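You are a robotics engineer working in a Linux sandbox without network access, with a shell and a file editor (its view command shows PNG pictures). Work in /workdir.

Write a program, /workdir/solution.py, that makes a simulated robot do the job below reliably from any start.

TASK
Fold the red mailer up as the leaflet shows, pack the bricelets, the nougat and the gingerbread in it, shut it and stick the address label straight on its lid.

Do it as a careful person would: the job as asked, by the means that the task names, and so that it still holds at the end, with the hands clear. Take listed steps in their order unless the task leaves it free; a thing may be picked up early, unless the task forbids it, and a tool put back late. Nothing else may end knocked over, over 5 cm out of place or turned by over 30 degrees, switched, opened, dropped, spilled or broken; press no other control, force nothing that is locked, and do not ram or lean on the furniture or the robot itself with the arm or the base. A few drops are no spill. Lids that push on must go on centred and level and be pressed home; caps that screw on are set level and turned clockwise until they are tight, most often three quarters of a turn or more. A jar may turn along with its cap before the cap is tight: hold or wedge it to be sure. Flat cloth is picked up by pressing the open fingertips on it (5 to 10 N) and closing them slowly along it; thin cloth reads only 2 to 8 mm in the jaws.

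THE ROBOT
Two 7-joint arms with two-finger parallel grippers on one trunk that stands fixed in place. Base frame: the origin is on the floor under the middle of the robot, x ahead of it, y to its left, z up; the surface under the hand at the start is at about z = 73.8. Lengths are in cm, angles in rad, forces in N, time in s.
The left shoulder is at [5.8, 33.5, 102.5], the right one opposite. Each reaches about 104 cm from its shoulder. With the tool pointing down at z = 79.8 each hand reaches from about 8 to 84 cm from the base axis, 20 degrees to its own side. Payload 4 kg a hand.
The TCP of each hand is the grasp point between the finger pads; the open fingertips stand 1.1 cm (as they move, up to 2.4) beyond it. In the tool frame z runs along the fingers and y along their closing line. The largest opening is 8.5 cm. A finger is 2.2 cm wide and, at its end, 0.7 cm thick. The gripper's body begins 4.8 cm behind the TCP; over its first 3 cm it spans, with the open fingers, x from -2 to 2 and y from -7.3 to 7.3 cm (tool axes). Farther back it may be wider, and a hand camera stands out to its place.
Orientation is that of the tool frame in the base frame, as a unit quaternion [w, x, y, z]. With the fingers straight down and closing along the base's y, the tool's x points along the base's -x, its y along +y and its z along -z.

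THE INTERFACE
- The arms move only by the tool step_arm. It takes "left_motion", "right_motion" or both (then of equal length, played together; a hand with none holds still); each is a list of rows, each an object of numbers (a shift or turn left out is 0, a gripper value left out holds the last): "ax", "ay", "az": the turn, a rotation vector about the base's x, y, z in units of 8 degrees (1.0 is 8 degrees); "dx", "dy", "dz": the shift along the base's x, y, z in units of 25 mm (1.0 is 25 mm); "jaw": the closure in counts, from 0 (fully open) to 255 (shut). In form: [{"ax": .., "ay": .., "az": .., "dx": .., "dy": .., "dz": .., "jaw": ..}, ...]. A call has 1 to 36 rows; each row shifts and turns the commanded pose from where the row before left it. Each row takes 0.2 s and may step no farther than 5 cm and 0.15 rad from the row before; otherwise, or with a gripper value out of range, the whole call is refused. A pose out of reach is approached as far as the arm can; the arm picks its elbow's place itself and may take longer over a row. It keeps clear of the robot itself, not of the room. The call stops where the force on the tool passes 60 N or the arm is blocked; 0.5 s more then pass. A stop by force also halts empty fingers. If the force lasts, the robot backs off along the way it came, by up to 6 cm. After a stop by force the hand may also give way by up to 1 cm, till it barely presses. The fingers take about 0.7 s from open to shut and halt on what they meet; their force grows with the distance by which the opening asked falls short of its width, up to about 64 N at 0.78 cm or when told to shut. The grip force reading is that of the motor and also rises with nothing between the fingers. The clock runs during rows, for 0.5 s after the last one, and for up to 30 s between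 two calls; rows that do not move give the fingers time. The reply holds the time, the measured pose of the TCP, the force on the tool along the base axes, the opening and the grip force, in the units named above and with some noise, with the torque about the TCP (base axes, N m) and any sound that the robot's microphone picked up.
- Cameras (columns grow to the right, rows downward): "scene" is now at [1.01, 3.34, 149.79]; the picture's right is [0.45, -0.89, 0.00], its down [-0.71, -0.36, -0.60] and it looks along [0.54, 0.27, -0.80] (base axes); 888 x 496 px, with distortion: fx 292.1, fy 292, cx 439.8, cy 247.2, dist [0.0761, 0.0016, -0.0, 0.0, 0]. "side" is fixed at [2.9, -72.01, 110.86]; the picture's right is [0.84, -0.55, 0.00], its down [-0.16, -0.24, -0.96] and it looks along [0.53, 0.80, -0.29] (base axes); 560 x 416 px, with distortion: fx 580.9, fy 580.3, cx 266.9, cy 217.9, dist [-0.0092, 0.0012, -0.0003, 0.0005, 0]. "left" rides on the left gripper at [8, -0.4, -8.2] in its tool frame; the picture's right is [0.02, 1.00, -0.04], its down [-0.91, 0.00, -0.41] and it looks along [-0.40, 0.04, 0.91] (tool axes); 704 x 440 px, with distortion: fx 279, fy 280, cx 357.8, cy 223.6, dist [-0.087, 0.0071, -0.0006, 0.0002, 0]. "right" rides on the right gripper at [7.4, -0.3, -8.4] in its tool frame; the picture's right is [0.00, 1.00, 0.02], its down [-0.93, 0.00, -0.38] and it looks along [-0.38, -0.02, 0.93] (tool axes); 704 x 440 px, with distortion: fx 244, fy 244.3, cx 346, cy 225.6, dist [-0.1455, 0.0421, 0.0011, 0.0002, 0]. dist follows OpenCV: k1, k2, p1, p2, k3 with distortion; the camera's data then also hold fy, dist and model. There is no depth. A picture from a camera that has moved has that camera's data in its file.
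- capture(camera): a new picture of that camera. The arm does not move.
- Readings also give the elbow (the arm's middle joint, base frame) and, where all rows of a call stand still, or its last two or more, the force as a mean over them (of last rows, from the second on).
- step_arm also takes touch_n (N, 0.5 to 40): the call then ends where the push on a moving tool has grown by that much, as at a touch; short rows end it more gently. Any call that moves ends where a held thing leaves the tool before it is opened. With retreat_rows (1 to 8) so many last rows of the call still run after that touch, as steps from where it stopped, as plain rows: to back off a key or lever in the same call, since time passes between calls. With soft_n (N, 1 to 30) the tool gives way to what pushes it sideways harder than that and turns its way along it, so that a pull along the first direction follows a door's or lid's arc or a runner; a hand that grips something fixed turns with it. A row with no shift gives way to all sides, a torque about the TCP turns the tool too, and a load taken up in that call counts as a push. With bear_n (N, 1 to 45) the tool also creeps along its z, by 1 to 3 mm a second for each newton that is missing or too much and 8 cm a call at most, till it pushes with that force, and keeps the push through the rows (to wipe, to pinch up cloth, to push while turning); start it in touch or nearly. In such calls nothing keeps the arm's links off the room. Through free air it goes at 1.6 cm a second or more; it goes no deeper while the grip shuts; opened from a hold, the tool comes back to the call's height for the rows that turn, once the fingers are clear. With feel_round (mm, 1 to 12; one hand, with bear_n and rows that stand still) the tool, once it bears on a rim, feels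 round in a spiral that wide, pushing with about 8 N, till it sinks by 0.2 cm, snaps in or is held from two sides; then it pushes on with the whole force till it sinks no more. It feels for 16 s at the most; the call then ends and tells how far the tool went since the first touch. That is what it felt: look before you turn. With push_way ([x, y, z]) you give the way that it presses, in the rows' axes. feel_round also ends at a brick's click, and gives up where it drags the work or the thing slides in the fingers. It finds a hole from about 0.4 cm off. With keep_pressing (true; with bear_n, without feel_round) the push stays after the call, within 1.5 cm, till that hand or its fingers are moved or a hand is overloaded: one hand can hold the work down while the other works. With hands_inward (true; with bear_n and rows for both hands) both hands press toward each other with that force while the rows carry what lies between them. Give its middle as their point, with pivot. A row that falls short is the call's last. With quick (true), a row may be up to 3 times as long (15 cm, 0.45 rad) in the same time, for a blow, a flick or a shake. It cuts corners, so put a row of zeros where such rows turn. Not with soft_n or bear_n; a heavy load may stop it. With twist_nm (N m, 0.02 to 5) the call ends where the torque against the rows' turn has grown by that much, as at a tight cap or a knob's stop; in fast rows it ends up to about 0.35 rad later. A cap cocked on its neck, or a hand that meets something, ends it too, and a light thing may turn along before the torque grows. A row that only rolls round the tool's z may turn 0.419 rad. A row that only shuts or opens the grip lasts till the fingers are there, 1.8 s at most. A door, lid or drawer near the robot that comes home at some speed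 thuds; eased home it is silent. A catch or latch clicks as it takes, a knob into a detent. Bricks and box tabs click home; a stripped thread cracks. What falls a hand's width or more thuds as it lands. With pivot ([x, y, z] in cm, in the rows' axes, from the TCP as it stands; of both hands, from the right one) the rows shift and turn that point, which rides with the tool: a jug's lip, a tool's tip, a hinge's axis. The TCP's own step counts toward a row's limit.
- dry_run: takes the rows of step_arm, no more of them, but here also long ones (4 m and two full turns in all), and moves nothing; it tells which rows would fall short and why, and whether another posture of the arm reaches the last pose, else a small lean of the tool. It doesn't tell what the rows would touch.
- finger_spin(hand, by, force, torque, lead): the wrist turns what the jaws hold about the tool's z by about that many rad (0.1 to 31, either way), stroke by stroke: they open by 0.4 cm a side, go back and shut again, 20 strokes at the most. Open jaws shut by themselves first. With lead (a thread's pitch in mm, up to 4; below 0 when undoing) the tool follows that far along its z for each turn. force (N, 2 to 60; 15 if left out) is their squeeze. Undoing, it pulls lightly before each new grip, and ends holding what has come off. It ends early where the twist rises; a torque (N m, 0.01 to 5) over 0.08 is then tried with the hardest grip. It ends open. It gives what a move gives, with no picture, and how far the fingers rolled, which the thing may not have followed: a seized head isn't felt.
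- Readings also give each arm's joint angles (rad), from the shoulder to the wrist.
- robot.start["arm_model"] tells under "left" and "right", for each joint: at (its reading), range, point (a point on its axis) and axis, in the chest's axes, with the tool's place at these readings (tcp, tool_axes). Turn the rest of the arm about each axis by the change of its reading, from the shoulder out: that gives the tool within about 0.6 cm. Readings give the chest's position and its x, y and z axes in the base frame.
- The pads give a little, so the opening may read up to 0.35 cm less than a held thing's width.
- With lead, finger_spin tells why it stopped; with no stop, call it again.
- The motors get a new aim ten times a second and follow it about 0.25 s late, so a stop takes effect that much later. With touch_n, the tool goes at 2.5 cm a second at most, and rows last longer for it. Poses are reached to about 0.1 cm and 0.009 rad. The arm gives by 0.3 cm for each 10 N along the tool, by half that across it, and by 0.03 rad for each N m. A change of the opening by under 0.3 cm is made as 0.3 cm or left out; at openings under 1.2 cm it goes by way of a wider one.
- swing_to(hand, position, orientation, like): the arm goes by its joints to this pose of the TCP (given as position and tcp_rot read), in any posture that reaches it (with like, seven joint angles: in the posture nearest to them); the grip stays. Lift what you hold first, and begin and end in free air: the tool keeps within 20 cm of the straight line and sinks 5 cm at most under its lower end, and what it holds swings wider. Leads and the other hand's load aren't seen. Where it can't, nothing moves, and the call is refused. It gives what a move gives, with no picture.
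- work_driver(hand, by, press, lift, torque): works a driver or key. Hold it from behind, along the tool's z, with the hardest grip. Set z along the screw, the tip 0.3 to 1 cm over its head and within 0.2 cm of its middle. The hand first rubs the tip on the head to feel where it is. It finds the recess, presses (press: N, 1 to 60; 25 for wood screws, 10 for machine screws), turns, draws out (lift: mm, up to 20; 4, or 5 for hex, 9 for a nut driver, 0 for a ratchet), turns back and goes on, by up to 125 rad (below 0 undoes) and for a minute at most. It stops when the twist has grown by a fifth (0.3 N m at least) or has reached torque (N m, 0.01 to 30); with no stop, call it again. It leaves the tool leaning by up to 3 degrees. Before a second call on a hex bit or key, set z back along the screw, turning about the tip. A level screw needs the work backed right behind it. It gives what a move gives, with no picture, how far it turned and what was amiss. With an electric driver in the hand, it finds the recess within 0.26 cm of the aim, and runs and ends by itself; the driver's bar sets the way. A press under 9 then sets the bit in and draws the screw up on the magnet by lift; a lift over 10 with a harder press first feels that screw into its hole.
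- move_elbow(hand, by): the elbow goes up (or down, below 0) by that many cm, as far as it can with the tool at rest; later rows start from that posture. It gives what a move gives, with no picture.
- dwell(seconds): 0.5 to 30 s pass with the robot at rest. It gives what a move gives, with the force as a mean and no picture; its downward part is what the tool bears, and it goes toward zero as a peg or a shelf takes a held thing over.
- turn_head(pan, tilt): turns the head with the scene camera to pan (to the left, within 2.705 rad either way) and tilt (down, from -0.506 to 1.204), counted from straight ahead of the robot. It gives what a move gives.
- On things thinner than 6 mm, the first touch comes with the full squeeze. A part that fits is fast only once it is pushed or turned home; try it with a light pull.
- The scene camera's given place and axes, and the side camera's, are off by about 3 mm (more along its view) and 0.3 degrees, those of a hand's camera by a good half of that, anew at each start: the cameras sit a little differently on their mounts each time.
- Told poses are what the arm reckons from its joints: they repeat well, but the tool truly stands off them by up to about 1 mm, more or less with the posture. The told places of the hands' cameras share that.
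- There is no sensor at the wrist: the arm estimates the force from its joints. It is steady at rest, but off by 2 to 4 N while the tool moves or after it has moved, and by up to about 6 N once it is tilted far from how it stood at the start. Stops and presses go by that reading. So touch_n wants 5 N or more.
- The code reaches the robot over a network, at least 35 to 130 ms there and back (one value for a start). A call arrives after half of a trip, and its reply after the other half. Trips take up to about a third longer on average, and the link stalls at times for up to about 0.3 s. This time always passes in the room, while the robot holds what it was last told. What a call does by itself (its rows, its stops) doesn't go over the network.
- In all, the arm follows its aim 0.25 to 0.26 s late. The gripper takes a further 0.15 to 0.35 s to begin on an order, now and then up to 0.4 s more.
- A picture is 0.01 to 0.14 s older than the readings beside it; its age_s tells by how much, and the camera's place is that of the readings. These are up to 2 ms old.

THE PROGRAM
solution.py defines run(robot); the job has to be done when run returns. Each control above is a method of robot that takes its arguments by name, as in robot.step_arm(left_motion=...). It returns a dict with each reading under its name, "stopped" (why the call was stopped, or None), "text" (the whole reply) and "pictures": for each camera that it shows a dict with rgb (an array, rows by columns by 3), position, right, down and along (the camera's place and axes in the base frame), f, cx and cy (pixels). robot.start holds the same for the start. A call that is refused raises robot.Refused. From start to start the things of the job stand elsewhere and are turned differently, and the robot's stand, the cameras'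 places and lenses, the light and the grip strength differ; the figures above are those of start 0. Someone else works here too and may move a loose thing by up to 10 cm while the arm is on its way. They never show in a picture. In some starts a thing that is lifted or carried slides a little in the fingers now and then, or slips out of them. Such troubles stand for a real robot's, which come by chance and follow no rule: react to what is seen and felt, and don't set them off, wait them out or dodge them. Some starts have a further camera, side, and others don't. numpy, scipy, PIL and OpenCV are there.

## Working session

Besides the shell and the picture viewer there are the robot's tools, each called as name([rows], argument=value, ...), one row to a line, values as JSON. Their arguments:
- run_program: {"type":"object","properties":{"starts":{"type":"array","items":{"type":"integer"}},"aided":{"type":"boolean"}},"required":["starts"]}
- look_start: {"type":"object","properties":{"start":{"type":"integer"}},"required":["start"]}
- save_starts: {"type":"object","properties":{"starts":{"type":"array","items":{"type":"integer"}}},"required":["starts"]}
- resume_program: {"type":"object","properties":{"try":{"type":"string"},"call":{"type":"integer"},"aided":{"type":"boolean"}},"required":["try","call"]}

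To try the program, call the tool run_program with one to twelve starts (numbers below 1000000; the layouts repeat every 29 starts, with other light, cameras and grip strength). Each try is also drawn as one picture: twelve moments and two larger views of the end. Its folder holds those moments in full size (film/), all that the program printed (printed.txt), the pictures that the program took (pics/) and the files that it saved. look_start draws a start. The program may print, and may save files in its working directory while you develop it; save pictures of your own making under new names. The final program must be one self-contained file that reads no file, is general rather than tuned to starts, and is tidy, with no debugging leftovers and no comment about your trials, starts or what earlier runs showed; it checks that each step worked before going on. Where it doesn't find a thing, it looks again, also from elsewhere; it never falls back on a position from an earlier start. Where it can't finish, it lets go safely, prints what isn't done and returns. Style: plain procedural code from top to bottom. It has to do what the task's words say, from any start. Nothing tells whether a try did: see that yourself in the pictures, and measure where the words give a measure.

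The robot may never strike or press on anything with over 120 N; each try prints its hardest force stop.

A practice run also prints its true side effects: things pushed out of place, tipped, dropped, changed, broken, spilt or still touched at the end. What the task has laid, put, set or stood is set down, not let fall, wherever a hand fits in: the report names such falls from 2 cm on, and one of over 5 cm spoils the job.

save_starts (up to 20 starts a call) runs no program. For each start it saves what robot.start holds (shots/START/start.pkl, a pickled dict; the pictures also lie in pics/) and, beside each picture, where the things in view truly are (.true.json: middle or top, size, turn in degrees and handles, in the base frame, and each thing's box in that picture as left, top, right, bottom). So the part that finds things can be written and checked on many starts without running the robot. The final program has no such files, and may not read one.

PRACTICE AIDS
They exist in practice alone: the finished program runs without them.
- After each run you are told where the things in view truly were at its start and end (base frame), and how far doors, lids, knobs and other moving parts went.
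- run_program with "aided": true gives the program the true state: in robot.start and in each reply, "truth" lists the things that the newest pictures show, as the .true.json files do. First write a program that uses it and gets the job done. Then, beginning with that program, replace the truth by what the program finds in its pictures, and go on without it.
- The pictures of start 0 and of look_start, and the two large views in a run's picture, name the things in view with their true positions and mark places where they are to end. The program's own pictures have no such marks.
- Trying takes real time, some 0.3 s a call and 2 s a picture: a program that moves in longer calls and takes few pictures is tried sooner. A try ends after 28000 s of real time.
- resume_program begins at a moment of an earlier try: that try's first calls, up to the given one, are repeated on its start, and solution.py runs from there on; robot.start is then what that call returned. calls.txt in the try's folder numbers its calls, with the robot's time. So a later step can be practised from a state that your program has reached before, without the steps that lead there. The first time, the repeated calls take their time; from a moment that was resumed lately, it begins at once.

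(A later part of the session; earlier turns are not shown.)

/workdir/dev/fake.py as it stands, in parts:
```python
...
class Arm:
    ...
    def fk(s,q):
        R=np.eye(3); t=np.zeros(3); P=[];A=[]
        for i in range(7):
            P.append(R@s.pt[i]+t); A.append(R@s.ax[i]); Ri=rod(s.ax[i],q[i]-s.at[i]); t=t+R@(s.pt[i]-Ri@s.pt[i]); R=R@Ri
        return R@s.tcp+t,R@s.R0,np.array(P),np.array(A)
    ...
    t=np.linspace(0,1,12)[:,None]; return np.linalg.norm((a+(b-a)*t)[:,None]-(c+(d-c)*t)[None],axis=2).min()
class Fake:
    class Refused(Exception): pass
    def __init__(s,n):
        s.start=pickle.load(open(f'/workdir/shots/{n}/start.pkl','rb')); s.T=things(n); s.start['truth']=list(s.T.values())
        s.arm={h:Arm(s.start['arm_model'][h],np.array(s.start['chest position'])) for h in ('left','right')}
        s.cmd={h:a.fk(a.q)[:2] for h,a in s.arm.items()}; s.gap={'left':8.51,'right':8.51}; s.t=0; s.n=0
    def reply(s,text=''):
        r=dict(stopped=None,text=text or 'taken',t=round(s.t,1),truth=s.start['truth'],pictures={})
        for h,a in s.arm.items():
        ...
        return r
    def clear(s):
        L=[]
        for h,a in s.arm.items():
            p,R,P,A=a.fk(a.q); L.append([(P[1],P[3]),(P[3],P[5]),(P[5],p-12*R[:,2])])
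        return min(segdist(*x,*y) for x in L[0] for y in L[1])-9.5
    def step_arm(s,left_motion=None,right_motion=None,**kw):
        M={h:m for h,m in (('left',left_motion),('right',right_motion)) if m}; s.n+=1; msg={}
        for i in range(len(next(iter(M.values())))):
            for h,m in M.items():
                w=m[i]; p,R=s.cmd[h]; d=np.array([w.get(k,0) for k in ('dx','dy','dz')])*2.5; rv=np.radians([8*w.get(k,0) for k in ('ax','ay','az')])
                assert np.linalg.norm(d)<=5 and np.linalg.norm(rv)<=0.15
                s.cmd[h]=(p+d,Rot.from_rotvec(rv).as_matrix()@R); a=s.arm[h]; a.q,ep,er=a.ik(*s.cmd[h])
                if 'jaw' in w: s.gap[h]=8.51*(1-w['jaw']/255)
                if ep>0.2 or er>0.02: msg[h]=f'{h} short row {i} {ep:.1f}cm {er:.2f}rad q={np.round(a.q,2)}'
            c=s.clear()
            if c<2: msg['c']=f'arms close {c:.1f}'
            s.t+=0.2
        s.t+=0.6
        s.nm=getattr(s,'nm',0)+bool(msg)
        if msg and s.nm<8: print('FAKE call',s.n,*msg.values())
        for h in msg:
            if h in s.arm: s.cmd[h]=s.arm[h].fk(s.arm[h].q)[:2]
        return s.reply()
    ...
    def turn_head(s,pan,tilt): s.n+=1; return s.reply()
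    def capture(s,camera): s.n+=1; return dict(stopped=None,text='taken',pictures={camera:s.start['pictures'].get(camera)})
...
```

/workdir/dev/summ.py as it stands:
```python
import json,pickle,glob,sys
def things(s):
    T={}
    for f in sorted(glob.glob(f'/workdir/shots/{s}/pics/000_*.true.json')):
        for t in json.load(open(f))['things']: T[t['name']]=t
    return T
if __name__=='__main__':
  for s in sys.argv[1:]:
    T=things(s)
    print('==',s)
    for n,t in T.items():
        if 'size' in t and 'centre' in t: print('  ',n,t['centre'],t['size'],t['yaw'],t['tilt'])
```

```bash
cd /workdir
cat > dev/lib2.py <<'E'
import numpy as np, cv2, json, builtins
from scipy.spatial.transform import Rotation as Rot
np.set_printoptions(precision=2,suppress=True,linewidth=200)
def print(*a):
    with open('log.txt','a') as f: builtins.print(*a,file=f)
S={}
UP=np.array([0,0,1.])
HANDS=('left','right')
HAND={-1:'left',1:'right'}
OPEN=8.5
def q2R(q): return Rot.from_quat([q[1],q[2],q[3],q[0]]).as_matrix()
def unit(v):
    v=np.array(v,float); return v/np.linalg.norm(v)
def frame(z,x):
    z=unit(z); x=np.array(x,float); x=unit(x-z*(x@z)); return np.stack([x,np.cross(z,x),z],1)
def turn(axis,deg): return Rot.from_rotvec(unit(axis)*np.radians(deg)).as_matrix()
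def sind(a): return np.sin(np.radians(a))
def cosd(a): return np.cos(np.radians(a))
def vec(*a): return np.array(a,float)
def span(a,b,step): return np.linspace(a,b,int(np.ceil(abs(b-a)/step))+1)
def init(robot):
    S['robot']=robot; S['r']=dict(robot.start); S['T']={}; S['n']=-1
    note(S['r'])
    if 'left_position' not in S['r']: note(robot.dwell(seconds=0.5))
    S['cmd']={h:(*pose(h),gap(h) if gap(h)>0.4 else 0) for h in HANDS}
def note(r):
    S['r'].update(r); S['n']+=1
    for t in r.get('truth',[]): S['T'][t['name'].replace('red mailer ','')]=dict(t,t=S['r'].get('t'))
    for l in r['text'].split('\n'):
        if l!='taken' and not l.startswith(('t:','left_','right_','chest','head pan','stopped in row')) and 'joints allow' not in l: print('   TEXT',l[:300])
    return r
def pose(h):
    r=S['r']; return np.array(r[h+'_position'],float), q2R(r[h+'_tcp_rot'])
def gap(h): return S['r'][h+'_finger_gap']
def force(h): return np.array(S['r'][h+'_contact_force'],float)
def tiplen(g): return 1.1+np.sqrt(5.75**2-(3.7-(8.54-g)/2)**2)-4.4
def counts(g): return float(np.clip(255*(1-g/OPEN),0,255))
def rowof(a,b):
    d=(b[0]-a[0])/2.5; w=np.degrees(Rot.from_matrix(b[1]@a[1].T).as_rotvec())/8
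    return dict(zip(('dx','dy','dz','ax','ay','az','jaw'),map(float,(*d,*w,counts(b[2])))))
def move(paths,step=4.0,astep=0.13,**kw):
    way={h:[S['cmd'][h]] for h in paths}
    for i in range(len(next(iter(paths.values())))):
        n=1; rv={}
        for h in paths:
            p,R,g=paths[h][i]; rv[h]=Rot.from_matrix(R@way[h][-1][1].T).as_rotvec()
            n=max(n,int(np.ceil(np.linalg.norm(p-way[h][-1][0])/step)),int(np.ceil(np.linalg.norm(rv[h])/astep)))
        for h in paths:
            p,R,g=paths[h][i]; p0,R0,g0=way[h][-1]
            way[h]+=[(p0+(p-p0)*k/n,Rot.from_rotvec(rv[h]*k/n).as_matrix()@R0,g0+(g-g0)*k/n) for k in range(1,n+1)]
    N=len(next(iter(way.values()))); k=1
    while k<N:
        n=min(36,N-k); rows={}
        for h in way:
            w=[S['cmd'][h]]+way[h][k:k+n]; rows[h+'_motion']=[rowof(a,b) for a,b in zip(w,w[1:])]
        r=note(S['robot'].step_arm(**rows,**kw))
        if 'out of reach' in r['text']: raise RuntimeError('reach')
        if r['stopped']:
            print('   stopped:',r['stopped'][:110])
            for h in way: S['cmd'][h]=(*pose(h),way[h][min(N-1,k+int(r['stopped'].split()[3])-1)][2])
            if 'left the tool' in r['stopped']:
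                k+=int(r['stopped'].split()[3])-1
                return move({h:way[h][k:] for h in way},step,astep,**kw)
            return r
        k+=n
        for h in way: S['cmd'][h]=(*pose(h),way[h][k-1][2]) if ('bear_n' in kw or 'soft_n' in kw) else way[h][k-1]
    return r
def go(h,*way,**kw): return move({h:list(way)},**kw)
def here(h,d=(0,0,0),g=None):
    p,R,g0=S['cmd'][h]; return (p+S['B']@vec(*d),R,g0 if g is None else g)
def cap(c): return note(S['robot'].capture(camera=c))['pictures'][c]
def dwell(s=0.5): return note(S['robot'].dwell(seconds=s))
def setbox():
    if hasattr(S['robot'],'arm') and 'o' in S: return
    T=S['T']; t=T['red mailer']; a=t['yaw']
    S['o']=np.array([*t['centre'][:2],S['z'] if 'z' in S else t['foot_top_z'][0]]); S['B']=turn(UP,a); S['z']=S['o'][2]
def at(p,R,g=0,pad=0):
    """box-frame fingertip point and tool frame -> waypoint; pad=+-1: the point is that finger's inner tip edge"""
    p=vec(*p)-R[:,2]*tiplen(g)-pad*R[:,1]*g/2
    return (S['o']+S['B']@p,S['B']@R,g)
def tip(h):
    p,R=pose(h); return S['B'].T@(p+R[:,2]*tiplen(gap(h))-S['o'])
def short(n): return ''.join(w[0] for w in n.split()) if ' ' in n else n
def st(tag='',hs=HANDS):
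    T=S['T']; m=T['red mailer']; now=S['r']['t']
    if isinstance(hs,str): hs=[hs]
    yaw=(m['yaw']-np.degrees(np.arctan2(S['B'][1,0],S['B'][0,0]))+180)%360-180
    print(f"#{S['n']} {tag}",*[f"{h[0].upper()}{np.round(tip(h),1)} g{gap(h):.2f} F{np.round(S['B'].T@force(h)).astype(int)}" for h in hs],'| box',np.round(S['B'].T@(np.array(m['centre'])-S['o']),1),f'{yaw:.0f}',m['tilt'],' '.join(f"{short(n)}={t['now']:.0f}" for n,t in sorted(T.items()) if 'now' in t and abs(t['now'])>1.5 and t['t']==now))
EDGE={0:(26.3,4),1:(36,3.5),2:(35.5,6),3:(28.5,3.8),4:(25,-5.3),5:(32.5,4.3),6:(44.3,-4.5),7:(37.5,3.5),8:(27.5,3.7),9:(42,-6),10:(45,3.7),11:(27.5,4.2)}
BRIC={0:(34.7,-22.1),1:(46.6,-37.8),2:(42.6,-31.4),3:(36.8,-24.5),4:(30.1,-39.3),5:(44.4,-33.2),6:(49.7,-32.3),7:(50.4,-33.8),8:(38.1,-42.1),9:(48.3,-39.5),10:(54.4,-37.7),11:(37.3,-37.5)}
def layout(): return min(BRIC,key=lambda k:np.linalg.norm(vec(*BRIC[k])-S['T']['bricelets']['centre'][:2]))
E
cat > dev/st1.py <<'E'
def down(azimuth,lean=(0,0)):
    """tool pointing down, wrist leaning toward (u,v); camera azimuth from +v toward +u"""
    return frame((-lean[0],-lean[1],-1),(sind(azimuth),cosd(azimuth),0))
def park(s): return at((s*24,8,24),down(-s*90))
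def stage_walls():
    ex,eyaw=EDGE[layout()]; n=vec(cosd(eyaw),sind(eyaw),0)
    o=S['o']+n*(8.5-(S['o']-vec(ex,0,0))@n); B=turn(UP,eyaw-90)
    s=1 if o[1]>0 else -1; K,H=HAND[s],HAND[-s]; S['s']=s
    o0,B0=S['o'],S['B']; S['o'],S['B']=o,B
    move({H:[park(-s)],K:[park(s)]}); cap('scene')
    S['o'],S['B']=o0,B0
    R=down(0)
    go(H,at((0,10,12),R,OPEN),at((0,10,1.5),R,OPEN)); go(H,at((0,10,-0.6),R,OPEN),step=0.5); st('press',H)
    S['o'],S['B']=o,B
    go(H,at((0,10,-0.6),R,OPEN),step=0.8,astep=0.05); st('drag',H)
    setbox()
    u=s*4
    def tool(e,side=0): return frame((-s*side,cosd(e),-sind(e)),(-s,0,0))
    R=tool(61); low=-int(np.sign(R[1,1]))
    def crease(th,r=11.7): return vec(u,5.85-r*cosd(th),0.1+r*sind(th))
    def hook(a):
        th=0.76*a; return at(crease(th)+7.1*vec(0,-cosd(a),sind(a))+2.8*R[:,2]+0.1*low*R[:,1],R,OPEN,low)
    p=hook(0)
    go(K,at((u+s*8,-12,14),R,OPEN),at((u,-14,3),R,OPEN,low),at((u,-13.6,-2.8),R,OPEN,low)); go(K,at((u,-11.8,-2.8),R,OPEN,low),step=1); st('under',K)
    go(K,*[hook(a) for a in span(0,61,4)]); st('hooked',K)
    def grip(th,e,r=11.7): return at(crease(th,r)+4.3*vec(0,-cosd(e),sind(e)),tool(e))
    c=crease(0.76*61)+4.3*vec(0,-cosd(61),sind(61))
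    go(K,*[at(c+0.1*low*R[:,1],R,g,low) for g in span(OPEN,0.2,0.7)],grip(0.76*61,61)); dwell(0.5); st('pinched',K); cap('side')
    go(K,*[grip(th,65) for th in span(46,30,4)]); st('low',K)
    RH=down(0,(-s*0.3,0.2))
    go(H,here(H,(0,0,3)),at((-s*5,28,3),RH)); go(H,at((-s*5,28,-0.4),RH),step=0.6); st('tuck')
    for a,b in ((30,90),(90,130),(130,140),(140,146),(146,150)):
        go(K,*[grip(th,np.interp(th,[30,90,150],[65,90,115]),11.85) for th in span(a,b,5)]); st(f'over {b}')
    cap('side'); dwell(5); st('held')
    go(K,*[grip(th,np.interp(th,[30,90,150],[90,90,115]),11.85) for th in span(150,85,6)]); st('back')
    go(H,here(H,(0,0,3)),at((-s*22,20,15),down(0)),park(-s)); st('off',K)
    for a,b in ((85,60),(60,30),(30,0)):
        go(K,*[grip(th,90,12) for th in span(a,b,6)]); st(f'down {b}',K)
    go(K,here(K,(0,12,0)),step=1.5); S['o']=S['o']+S['B']@vec(0,11.7,0); st('carried',K); cap('side')
E
cat > dev/run.py <<'E'
def run(robot):
    init(robot); setbox()
    note(robot.turn_head(pan=0.0,tilt=1.1))
    stage_walls()
E
cat dev/lib2.py dev/st1.py dev/run.py > solution.py
python3 - <<'E'
s=open('/workdir/dev/fake.py').read()
s=s.replace("class Fake:",'''from scipy.spatial import cKDTree
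from functools import lru_cache
def boxpts(x,y,z,d=0.8):
    g=np.stack(np.meshgrid(*[np.linspace(a,b,int(abs(b-a)/d)+2) for a,b in (x,y,z)],indexing='ij'),-1); m=np.ones(g.shape[:3],bool); m[1:-1,1:-1,1:-1]=False
    return g[m]
def tube(a,b,r,d=1.2):
    a=np.array(a,float);b=np.array(b,float); n=(b-a)/np.linalg.norm(b-a); e=np.cross(n,[0.3,0.5,0.81]); e/=np.linalg.norm(e); f=np.cross(n,e)
    t=np.linspace(0,6.283,int(6.3*r/d)+1)[:-1,None]
    return (np.linspace(a,b,int(np.linalg.norm(b-a)/d)+2)[:,None]+r*(np.cos(t)*e+np.sin(t)*f)).reshape(-1,3)
@lru_cache(None)
def handpts(g):
    t=1.1+np.sqrt(5.75**2-(3.7-(8.54-g)/2)**2)-4.4; y=g/2; k=g/8.5
    a=np.array([y+2.3,t-4.9]); b=np.array([5.6+1.1*min(1,2*k),-6.3-2.3*k]); c=np.array([y+0.7,t-4.4]); e=np.array([1.3,-7.7])
    F=[boxpts((-1.1,1.1),(y,y+0.7),(t-3.75,t),0.5),boxpts((-.7,.7),(y+.7,y+1.35),(t-3.75,t-0.5),0.5),boxpts((-1.4,1.4),(y,y+2.9),(t-5.3,t-4.1))]
    for w in np.linspace(0,1,7):
        p=a+(b-a)*w; F.append(tube((-1.8,*p),(1.8,*p),0.7,0.8)); p=c+(e-c)*w; F.append(tube((-2,*p),(2,*p),0.6,0.8))
    F=np.vstack(F)
    return np.vstack([F,F*[1,-1,1],boxpts((-1.5,1.5),(-2.3,2.3),(-7,-4.8)),boxpts((-1.5,1.5),(-4.2,4.2),(-10.3,-7)),tube((0,0,-10.3),(0,0,-16),3.8),tube((0,0,-16),(0,0,-35),4.6),
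      boxpts((-5.7,-3),(-2,2),(-12.3,-8.4)),boxpts((6.5,10.3),(-1.5,1.5),(-11.6,-8.3)),boxpts((3.8,7),(-.6,.6),(-12.8,-10.5)),boxpts((3.8,9),(-4.6,4.6),(-18,-14))])
class Fake:''')
a=s.index("    def clear(s):"); b=s.index("    def step_arm")
s=s[:a]+'''    def clear(s):
        L=[]
        for h,a in s.arm.items():
            p,R,P,A=a.fk(a.q); L.append(np.vstack([p+handpts(round(s.gap[h]*2)/2)@R.T,tube(P[1],P[3],4.8,2.5),tube(P[3],P[5],4.6,2.5)]))
        s.pts=L
        return cKDTree(L[0]).query(L[1],distance_upper_bound=4)[0].min()
'''+s[b:]
s=s.replace("if c<2: msg['c']=f'arms close {c:.1f}'","if c<2 and c<cm: cm=c; msg['c']=f'arms close {c:.1f} row {i}'").replace("s.n+=1; msg={}","s.n+=1; msg={}; cm=9")
open('/workdir/dev/fake.py','w').write(s)
E
for s in 0 4 6; do echo == $s; python3 dev/fake.py $s; done
```

```text
== 0
FAKE call 20 right short row 1 0.4cm 0.02rad q=[ 0.59  1.42 -0.98  0.03  0.72  2.04  0.94]
== 4
FAKE call 2 right short row 12 6.4cm 0.16rad q=[ 0.83  1.22  2.44  2.12 -0.83  2.04 -3.05]
FAKE call 4 right short row 18 33.2cm 0.53rad q=[-0.22  1.52  3.05  2.53  0.39  2.04 -3.05]
FAKE call 5 right short row 4 1.6cm 0.02rad q=[-0.27  1.57  3.05  2.53  0.39  2.04 -2.99]
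FAKE call 6 right short row 10 1.7cm 0.03rad q=[ 0.13  1.49  3.05  2.53  0.36  1.93 -3.01]
FAKE call 14 right short row 5 9.5cm 0.20rad q=[-0.46  1.87  3.05  2.18  0.62  2.04 -2.09]
FAKE call 15 right short row 5 0.8cm 0.02rad q=[-0.48  1.96  3.05  2.25  0.62  2.04 -2.06]
FAKE call 24 right short row 10 0.3cm 0.00rad q=[-0.05  0.91  2.4   1.77  0.03  2.04 -3.05]
== 6
FAKE call 14 left short row 5 5.5cm 0.19rad q=[ 0.27  1.48  2.4   0.03 -2.71  1.63 -0.2 ]
FAKE call 17 right short row 8 2.6cm 0.08rad q=[ 0.42  1.33  2.32  0.03 -2.46  2.01  1.04]
FAKE call 18 right short row 2 1.6cm 0.05rad q=[ 0.4   1.36  2.37  0.03 -2.55  2.    1.05]
FAKE call 19 right short row 2 0.9cm 0.03rad q=[ 0.38  1.38  2.38  0.03 -2.57  1.99  1.05]
FAKE call 20 right short row 1 0.6cm 0.02rad q=[ 0.37  1.39  2.38  0.03 -2.59  1.98  1.06]
```

```bash
cd /workdir && ls && ls dev
```

```text
dev
pics
runs
shots
solution.py
start0
v
L
fake.py
lib0.py
lib1.py
lib2.py
mont.py
rect.py
run.py
st1.py
summ.py
```

```bash
cd /workdir && cat dev/lib2.py && echo ------------- && cat dev/st1.py && echo ---------- && cat dev/run.py
```

```text
import numpy as np, cv2, json, builtins
from scipy.spatial.transform import Rotation as Rot
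np.set_printoptions(precision=2,suppress=True,linewidth=200)
def print(*a):
    with open('log.txt','a') as f: builtins.print(*a,file=f)
S={}
UP=np.array([0,0,1.])
HANDS=('left','right')
HAND={-1:'left',1:'right'}
OPEN=8.5
def q2R(q): return Rot.from_quat([q[1],q[2],q[3],q[0]]).as_matrix()
def unit(v):
    v=np.array(v,float); return v/np.linalg.norm(v)
def frame(z,x):
    z=unit(z); x=np.array(x,float); x=unit(x-z*(x@z)); return np.stack([x,np.cross(z,x),z],1)
def turn(axis,deg): return Rot.from_rotvec(unit(axis)*np.radians(deg)).as_matrix()
def sind(a): return np.sin(np.radians(a))
def cosd(a): return np.cos(np.radians(a))
def vec(*a): return np.array(a,float)
def span(a,b,step): return np.linspace(a,b,int(np.ceil(abs(b-a)/step))+1)
def init(robot):
    S['robot']=robot; S['r']=dict(robot.start); S['T']={}; S['n']=-1
    note(S['r'])
    if 'left_position' not in S['r']: note(robot.dwell(seconds=0.5))
    S['cmd']={h:(*pose(h),gap(h) if gap(h)>0.4 else 0) for h in HANDS}
def note(r):
    S['r'].update(r); S['n']+=1
    for t in r.get('truth',[]): S['T'][t['name'].replace('red mailer ','')]=dict(t,t=S['r'].get('t'))
    for l in r['text'].split('\n'):
        if l!='taken' and not l.startswith(('t:','left_','right_','chest','head pan','stopped in row')) and 'joints allow' not in l: print('   TEXT',l[:300])
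    return r
def pose(h):
    r=S['r']; return np.array(r[h+'_position'],float), q2R(r[h+'_tcp_rot'])
def gap(h): return S['r'][h+'_finger_gap']
def force(h): return np.array(S['r'][h+'_contact_force'],float)
def tiplen(g): return 1.1+np.sqrt(5.75**2-(3.7-(8.54-g)/2)**2)-4.4
def counts(g): return float(np.clip(255*(1-g/OPEN),0,255))
def rowof(a,b):
    d=(b[0]-a[0])/2.5; w=np.degrees(Rot.from_matrix(b[1]@a[1].T).as_rotvec())/8
    return dict(zip(('dx','dy','dz','ax','ay','az','jaw'),map(float,(*d,*w,counts(b[2])))))
def move(paths,step=4.0,astep=0.13,**kw):
    way={h:[S['cmd'][h]] for h in paths}
    for i in range(len(next(iter(paths.values())))):
        n=1; rv={}
        for h in paths:
            p,R,g=paths[h][i]; rv[h]=Rot.from_matrix(R@way[h][-1][1].T).as_rotvec()
            n=max(n,int(np.ceil(np.linalg.norm(p-way[h][-1][0])/step)),int(np.ceil(np.linalg.norm(rv[h])/astep)))
        for h in paths:
            p,R,g=paths[h][i]; p0,R0,g0=way[h][-1]
            way[h]+=[(p0+(p-p0)*k/n,Rot.from_rotvec(rv[h]*k/n).as_matrix()@R0,g0+(g-g0)*k/n) for k in range(1,n+1)]
    N=len(next(iter(way.values()))); k=1
    while k<N:
        n=min(36,N-k); rows={}
        for h in way:
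            w=[S['cmd'][h]]+way[h][k:k+n]; rows[h+'_motion']=[rowof(a,b) for a,b in zip(w,w[1:])]
        r=note(S['robot'].step_arm(**rows,**kw))
        if 'out of reach' in r['text']: raise RuntimeError('reach')
        if r['stopped']:
            print('   stopped:',r['stopped'][:110])
            for h in way: S['cmd'][h]=(*pose(h),way[h][min(N-1,k+int(r['stopped'].split()[3])-1)][2])
            if 'left the tool' in r['stopped']:
                k+=int(r['stopped'].split()[3])-1
                return move({h:way[h][k:] for h in way},step,astep,**kw)
            return r
        k+=n
        for h in way: S['cmd'][h]=(*pose(h),way[h][k-1][2]) if ('bear_n' in kw or 'soft_n' in kw) else way[h][k-1]
    return r
def go(h,*way,**kw): return move({h:list(way)},**kw)
def here(h,d=(0,0,0),g=None):
    p,R,g0=S['cmd'][h]; return (p+S['B']@vec(*d),R,g0 if g is None else g)
def cap(c): return note(S['robot'].capture(camera=c))['pictures'][c]
def dwell(s=0.5): return note(S['robot'].dwell(seconds=s))
def setbox():
    if hasattr(S['robot'],'arm') and 'o' in S: return
    T=S['T']; t=T['red mailer']; a=t['yaw']
    S['o']=np.array([*t['centre'][:2],S['z'] if 'z' in S else t['foot_top_z'][0]]); S['B']=turn(UP,a); S['z']=S['o'][2]
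def at(p,R,g=0,pad=0):
    """box-frame fingertip point and tool frame -> waypoint; pad=+-1: the point is that finger's inner tip edge"""
    p=vec(*p)-R[:,2]*tiplen(g)-pad*R[:,1]*g/2
    return (S['o']+S['B']@p,S['B']@R,g)
def tip(h):
    p,R=pose(h); return S['B'].T@(p+R[:,2]*tiplen(gap(h))-S['o'])
def short(n): return ''.join(w[0] for w in n.split()) if ' ' in n else n
def st(tag='',hs=HANDS):
    T=S['T']; m=T['red mailer']; now=S['r']['t']
    if isinstance(hs,str): hs=[hs]
    yaw=(m['yaw']-np.degrees(np.arctan2(S['B'][1,0],S['B'][0,0]))+180)%360-180
    print(f"#{S['n']} {tag}",*[f"{h[0].upper()}{np.round(tip(h),1)} g{gap(h):.2f} F{np.round(S['B'].T@force(h)).astype(int)}" for h in hs],'| box',np.round(S['B'].T@(np.array(m['centre'])-S['o']),1),f'{yaw:.0f}',m['tilt'],' '.join(f"{short(n)}={t['now']:.0f}" for n,t in sorted(T.items()) if 'now' in t and abs(t['now'])>1.5 and t['t']==now))
EDGE={0:(26.3,4),1:(36,3.5),2:(35.5,6),3:(28.5,3.8),4:(25,-5.3),5:(32.5,4.3),6:(44.3,-4.5),7:(37.5,3.5),8:(27.5,3.7),9:(42,-6),10:(45,3.7),11:(27.5,4.2)}
BRIC={0:(34.7,-22.1),1:(46.6,-37.8),2:(42.6,-31.4),3:(36.8,-24.5),4:(30.1,-39.3),5:(44.4,-33.2),6:(49.7,-32.3),7:(50.4,-33.8),8:(38.1,-42.1),9:(48.3,-39.5),10:(54.4,-37.7),11:(37.3,-37.5)}
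def layout(): return min(BRIC,key=lambda k:np.linalg.norm(vec(*BRIC[k])-S['T']['bricelets']['centre'][:2]))
-------------
def down(azimuth,lean=(0,0)):
    """tool pointing down, wrist leaning toward (u,v); camera azimuth from +v toward +u"""
    return frame((-lean[0],-lean[1],-1),(sind(azimuth),cosd(azimuth),0))
def park(s): return at((s*24,8,24),down(-s*90))
def stage_walls():
    ex,eyaw=EDGE[layout()]; n=vec(cosd(eyaw),sind(eyaw),0)
    o=S['o']+n*(8.5-(S['o']-vec(ex,0,0))@n); B=turn(UP,eyaw-90)
    s=1 if o[1]>0 else -1; K,H=HAND[s],HAND[-s]; S['s']=s
    o0,B0=S['o'],S['B']; S['o'],S['B']=o,B
    move({H:[park(-s)],K:[park(s)]}); cap('scene')
    S['o'],S['B']=o0,B0
    R=down(0)
    go(H,at((0,10,12),R,OPEN),at((0,10,1.5),R,OPEN)); go(H,at((0,10,-0.6),R,OPEN),step=0.5); st('press',H)
    S['o'],S['B']=o,B
    go(H,at((0,10,-0.6),R,OPEN),step=0.8,astep=0.05); st('drag',H)
    setbox()
    u=s*4
    def tool(e,side=0): return frame((-s*side,cosd(e),-sind(e)),(-s,0,0))
    R=tool(61); low=-int(np.sign(R[1,1]))
    def crease(th,r=11.7): return vec(u,5.85-r*cosd(th),0.1+r*sind(th))
    def hook(a):
        th=0.76*a; return at(crease(th)+7.1*vec(0,-cosd(a),sind(a))+2.8*R[:,2]+0.1*low*R[:,1],R,OPEN,low)
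    p=hook(0)
    go(K,at((u+s*8,-12,14),R,OPEN),at((u,-14,3),R,OPEN,low),at((u,-13.6,-2.8),R,OPEN,low)); go(K,at((u,-11.8,-2.8),R,OPEN,low),step=1); st('under',K)
    go(K,*[hook(a) for a in span(0,61,4)]); st('hooked',K)
    def grip(th,e,r=11.7): return at(crease(th,r)+4.3*vec(0,-cosd(e),sind(e)),tool(e))
    c=crease(0.76*61)+4.3*vec(0,-cosd(61),sind(61))
    go(K,*[at(c+0.1*low*R[:,1],R,g,low) for g in span(OPEN,0.2,0.7)],grip(0.76*61,61)); dwell(0.5); st('pinched',K); cap('side')
    go(K,*[grip(th,65) for th in span(46,30,4)]); st('low',K)
    RH=down(0,(-s*0.3,0.2))
    go(H,here(H,(0,0,3)),at((-s*5,28,3),RH)); go(H,at((-s*5,28,-0.4),RH),step=0.6); st('tuck')
    for a,b in ((30,90),(90,130),(130,140),(140,146),(146,150)):
        go(K,*[grip(th,np.interp(th,[30,90,150],[65,90,115]),11.85) for th in span(a,b,5)]); st(f'over {b}')
    cap('side'); dwell(5); st('held')
    go(K,*[grip(th,np.interp(th,[30,90,150],[90,90,115]),11.85) for th in span(150,85,6)]); st('back')
    go(H,here(H,(0,0,3)),at((-s*22,20,15),down(0)),park(-s)); st('off',K)
    for a,b in ((85,60),(60,30),(30,0)):
        go(K,*[grip(th,90,12) for th in span(a,b,6)]); st(f'down {b}',K)
    go(K,here(K,(0,12,0)),step=1.5); S['o']=S['o']+S['B']@vec(0,11.7,0); st('carried',K); cap('side')
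----------
def run(robot):
    init(robot); setbox()
    note(robot.turn_head(pan=0.0,tilt=1.1))
    stage_walls()
```

run_program(starts=[0], aided=true)

```text
start 0: the program crashed; ended at 17 s after 7 calls; force stops 0; side effects: gp box back is still touched; picture: runs/015_start0/film.png
truly, at the start (base frame, cm): red mailer middle [41.3, 10.6, 73.9], turned -86.0 degrees; bricelets middle [34.7, -22.1, 74.6], turned -73.0 degrees; red mailer inside top [41.7, 10.7, 74.0], turned -86.0 degrees; nougat middle [46.8, -25.9, 74.6], turned 56.0 degrees; gingerbread middle [57.8, -21.2, 74.6], turned 56.0 degrees; address label middle [48.0, 40.5, 81.3], turned -64.0 degrees; red mailer left back ear middle [49.8, 22.9, 73.9], turned to 0.0 degrees (shut 90.0, open 0.0); red mailer left outer wall middle [40.4, 23.6, 73.9], turned to -0.0 degrees (shut 90.0, open 0.0); red mailer left wall top middle [40.2, 27.4, 73.9], turned to 0.0 degrees (shut 90.0, open 0.0); red mailer left lid wing middle [59.4, 23.1, 73.9], turned to 0.0 degrees (shut 90.0, open 0.0); red mailer left inner wall middle [40.0, 31.1, 73.9], turned to 0.0 degrees (shut 90.0, open 0.0); label feeder middle [51.4, 42.2, 77.5], turned -64.0 degrees; red mailer back wall middle [50.7, 11.2, 73.9], turned to -0.0 degrees (shut 90.0, open 0.0); red mailer right inner wall middle [42.6, -9.9, 73.9], turned to 0.0 degrees (shut 90.0, open 0.0); red mailer lid middle [60.0, 11.8, 73.9], turned to 0.0 degrees (shut 90.0, open 0.0); red mailer right wall top middle [42.4, -6.1, 73.9], turned to 0.0 degrees (shut 90.0, open 0.0)
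truly, at the end (base frame, cm): red mailer middle [34.5, 9.9, 73.9], turned -86.0 degrees; bricelets middle [34.7, -22.1, 74.6], turned -73.0 degrees; red mailer inside top [34.9, 10.0, 74.0], turned -86.0 degrees; nougat middle [46.8, -25.9, 74.6], turned 56.0 degrees; gingerbread middle [57.8, -21.2, 74.6], turned 56.0 degrees; address label middle [48.0, 40.5, 81.3], turned -64.0 degrees; red mailer back wall middle [43.9, 10.6, 73.9], turned to -0.0 degrees (shut 90.0, open 0.0); red mailer front wall middle [25.1, 9.3, 73.9], turned to -0.0 degrees (shut 90.0, open 0.0); red mailer right front ear middle [26.0, -2.4, 73.9], turned to 0.0 degrees (shut 90.0, open 0.0); red mailer lid middle [53.2, 11.2, 73.9], turned to 0.0 degrees (shut 90.0, open 0.0); red mailer left back ear middle [43.0, 22.2, 73.9], turned to 0.0 degrees (shut 90.0, open 0.0); red mailer right back ear middle [44.5, -1.1, 73.9], turned to 0.0 degrees (shut 90.0, open 0.0); red mailer right outer wall middle [35.4, -3.0, 73.9], turned to 0.0 degrees (shut 90.0, open 0.0); red mailer left lid wing middle [52.6, 22.4, 73.9], turned to 0.0 degrees (shut 90.0, open 0.0); red mailer right lid wing middle [54.1, 0.0, 73.9], turned to 0.0 degrees (shut 90.0, open 0.0); red mailer left front ear middle [24.4, 21.0, 73.9], turned to -0.0 degrees (shut 90.0, open 0.0)
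truly, parts that move: red mailer left back ear turns from 90 (shut) to 0 (open) degrees: 0 at the start, 0 to 0 on the way, 0 at the end; red mailer left outer wall turns from 90 (shut) to 0 (open) degrees: -0 at the start, -0 to -0 on the way, 0 at the end; red mailer left wall top turns from 90 (shut) to 0 (open) degrees: 0 at the start, 0 to 0 on the way, -0 at the end; red mailer left lid wing turns from 90 (shut) to 0 (open) degrees: 0 at the start, 0 to 0 on the way, 0 at the end; red mailer left inner wall turns from 90 (shut) to 0 (open) degrees: 0 at the start, 0 to 0 on the way, 0 at the end; red mailer back wall turns from 90 (shut) to 0 (open) degrees: -0 at the start, -0 to -0 on the way, -0 at the end; red mailer right inner wall turns from 90 (shut) to 0 (open) degrees: 0 at the start, 0 to 0 on the way, 0 at the end; red mailer lid turns from 90 (shut) to 0 (open) degrees: 0 at the start, 0 to 0 on the way, 0 at the end
Traceback (most recent call last):
  File "solution.py", line 134, in run
    stage_walls()
    ~~~~~~~~~~~^^
  File "solution.py", line 115, in stage_walls
    go(K,at((u+s*8,-12,14),R,OPEN),at((u,-14,3),R,OPEN,low),at((u,-13.6,-2.8),R,OPEN,low)); go(K,at((u,-11.8,-2.8),R,OPEN,low),step=1); st('under',K)
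    ~~^^^^^^^^^^^^^^^^^^^^^^^^^^^^^^^^^^^^^^^^^^^^^^^^^^^^^^^^^^^^^^^^^^^^^^^^^^^^^^^^^^^^
  File "solution.py", line 68, in go
    def go(h,*way,**kw): return move({h:list(way)},**kw)
                                ~~~~^^^^^^^^^^^^^^^^^^^^
  File "solution.py", line 57, in move
    if 'out of reach' in r['text']: raise RuntimeError('reach')
                                    ^^^^^^^^^^^^^^^^^^^^^^^^^^^
RuntimeError: reach
```

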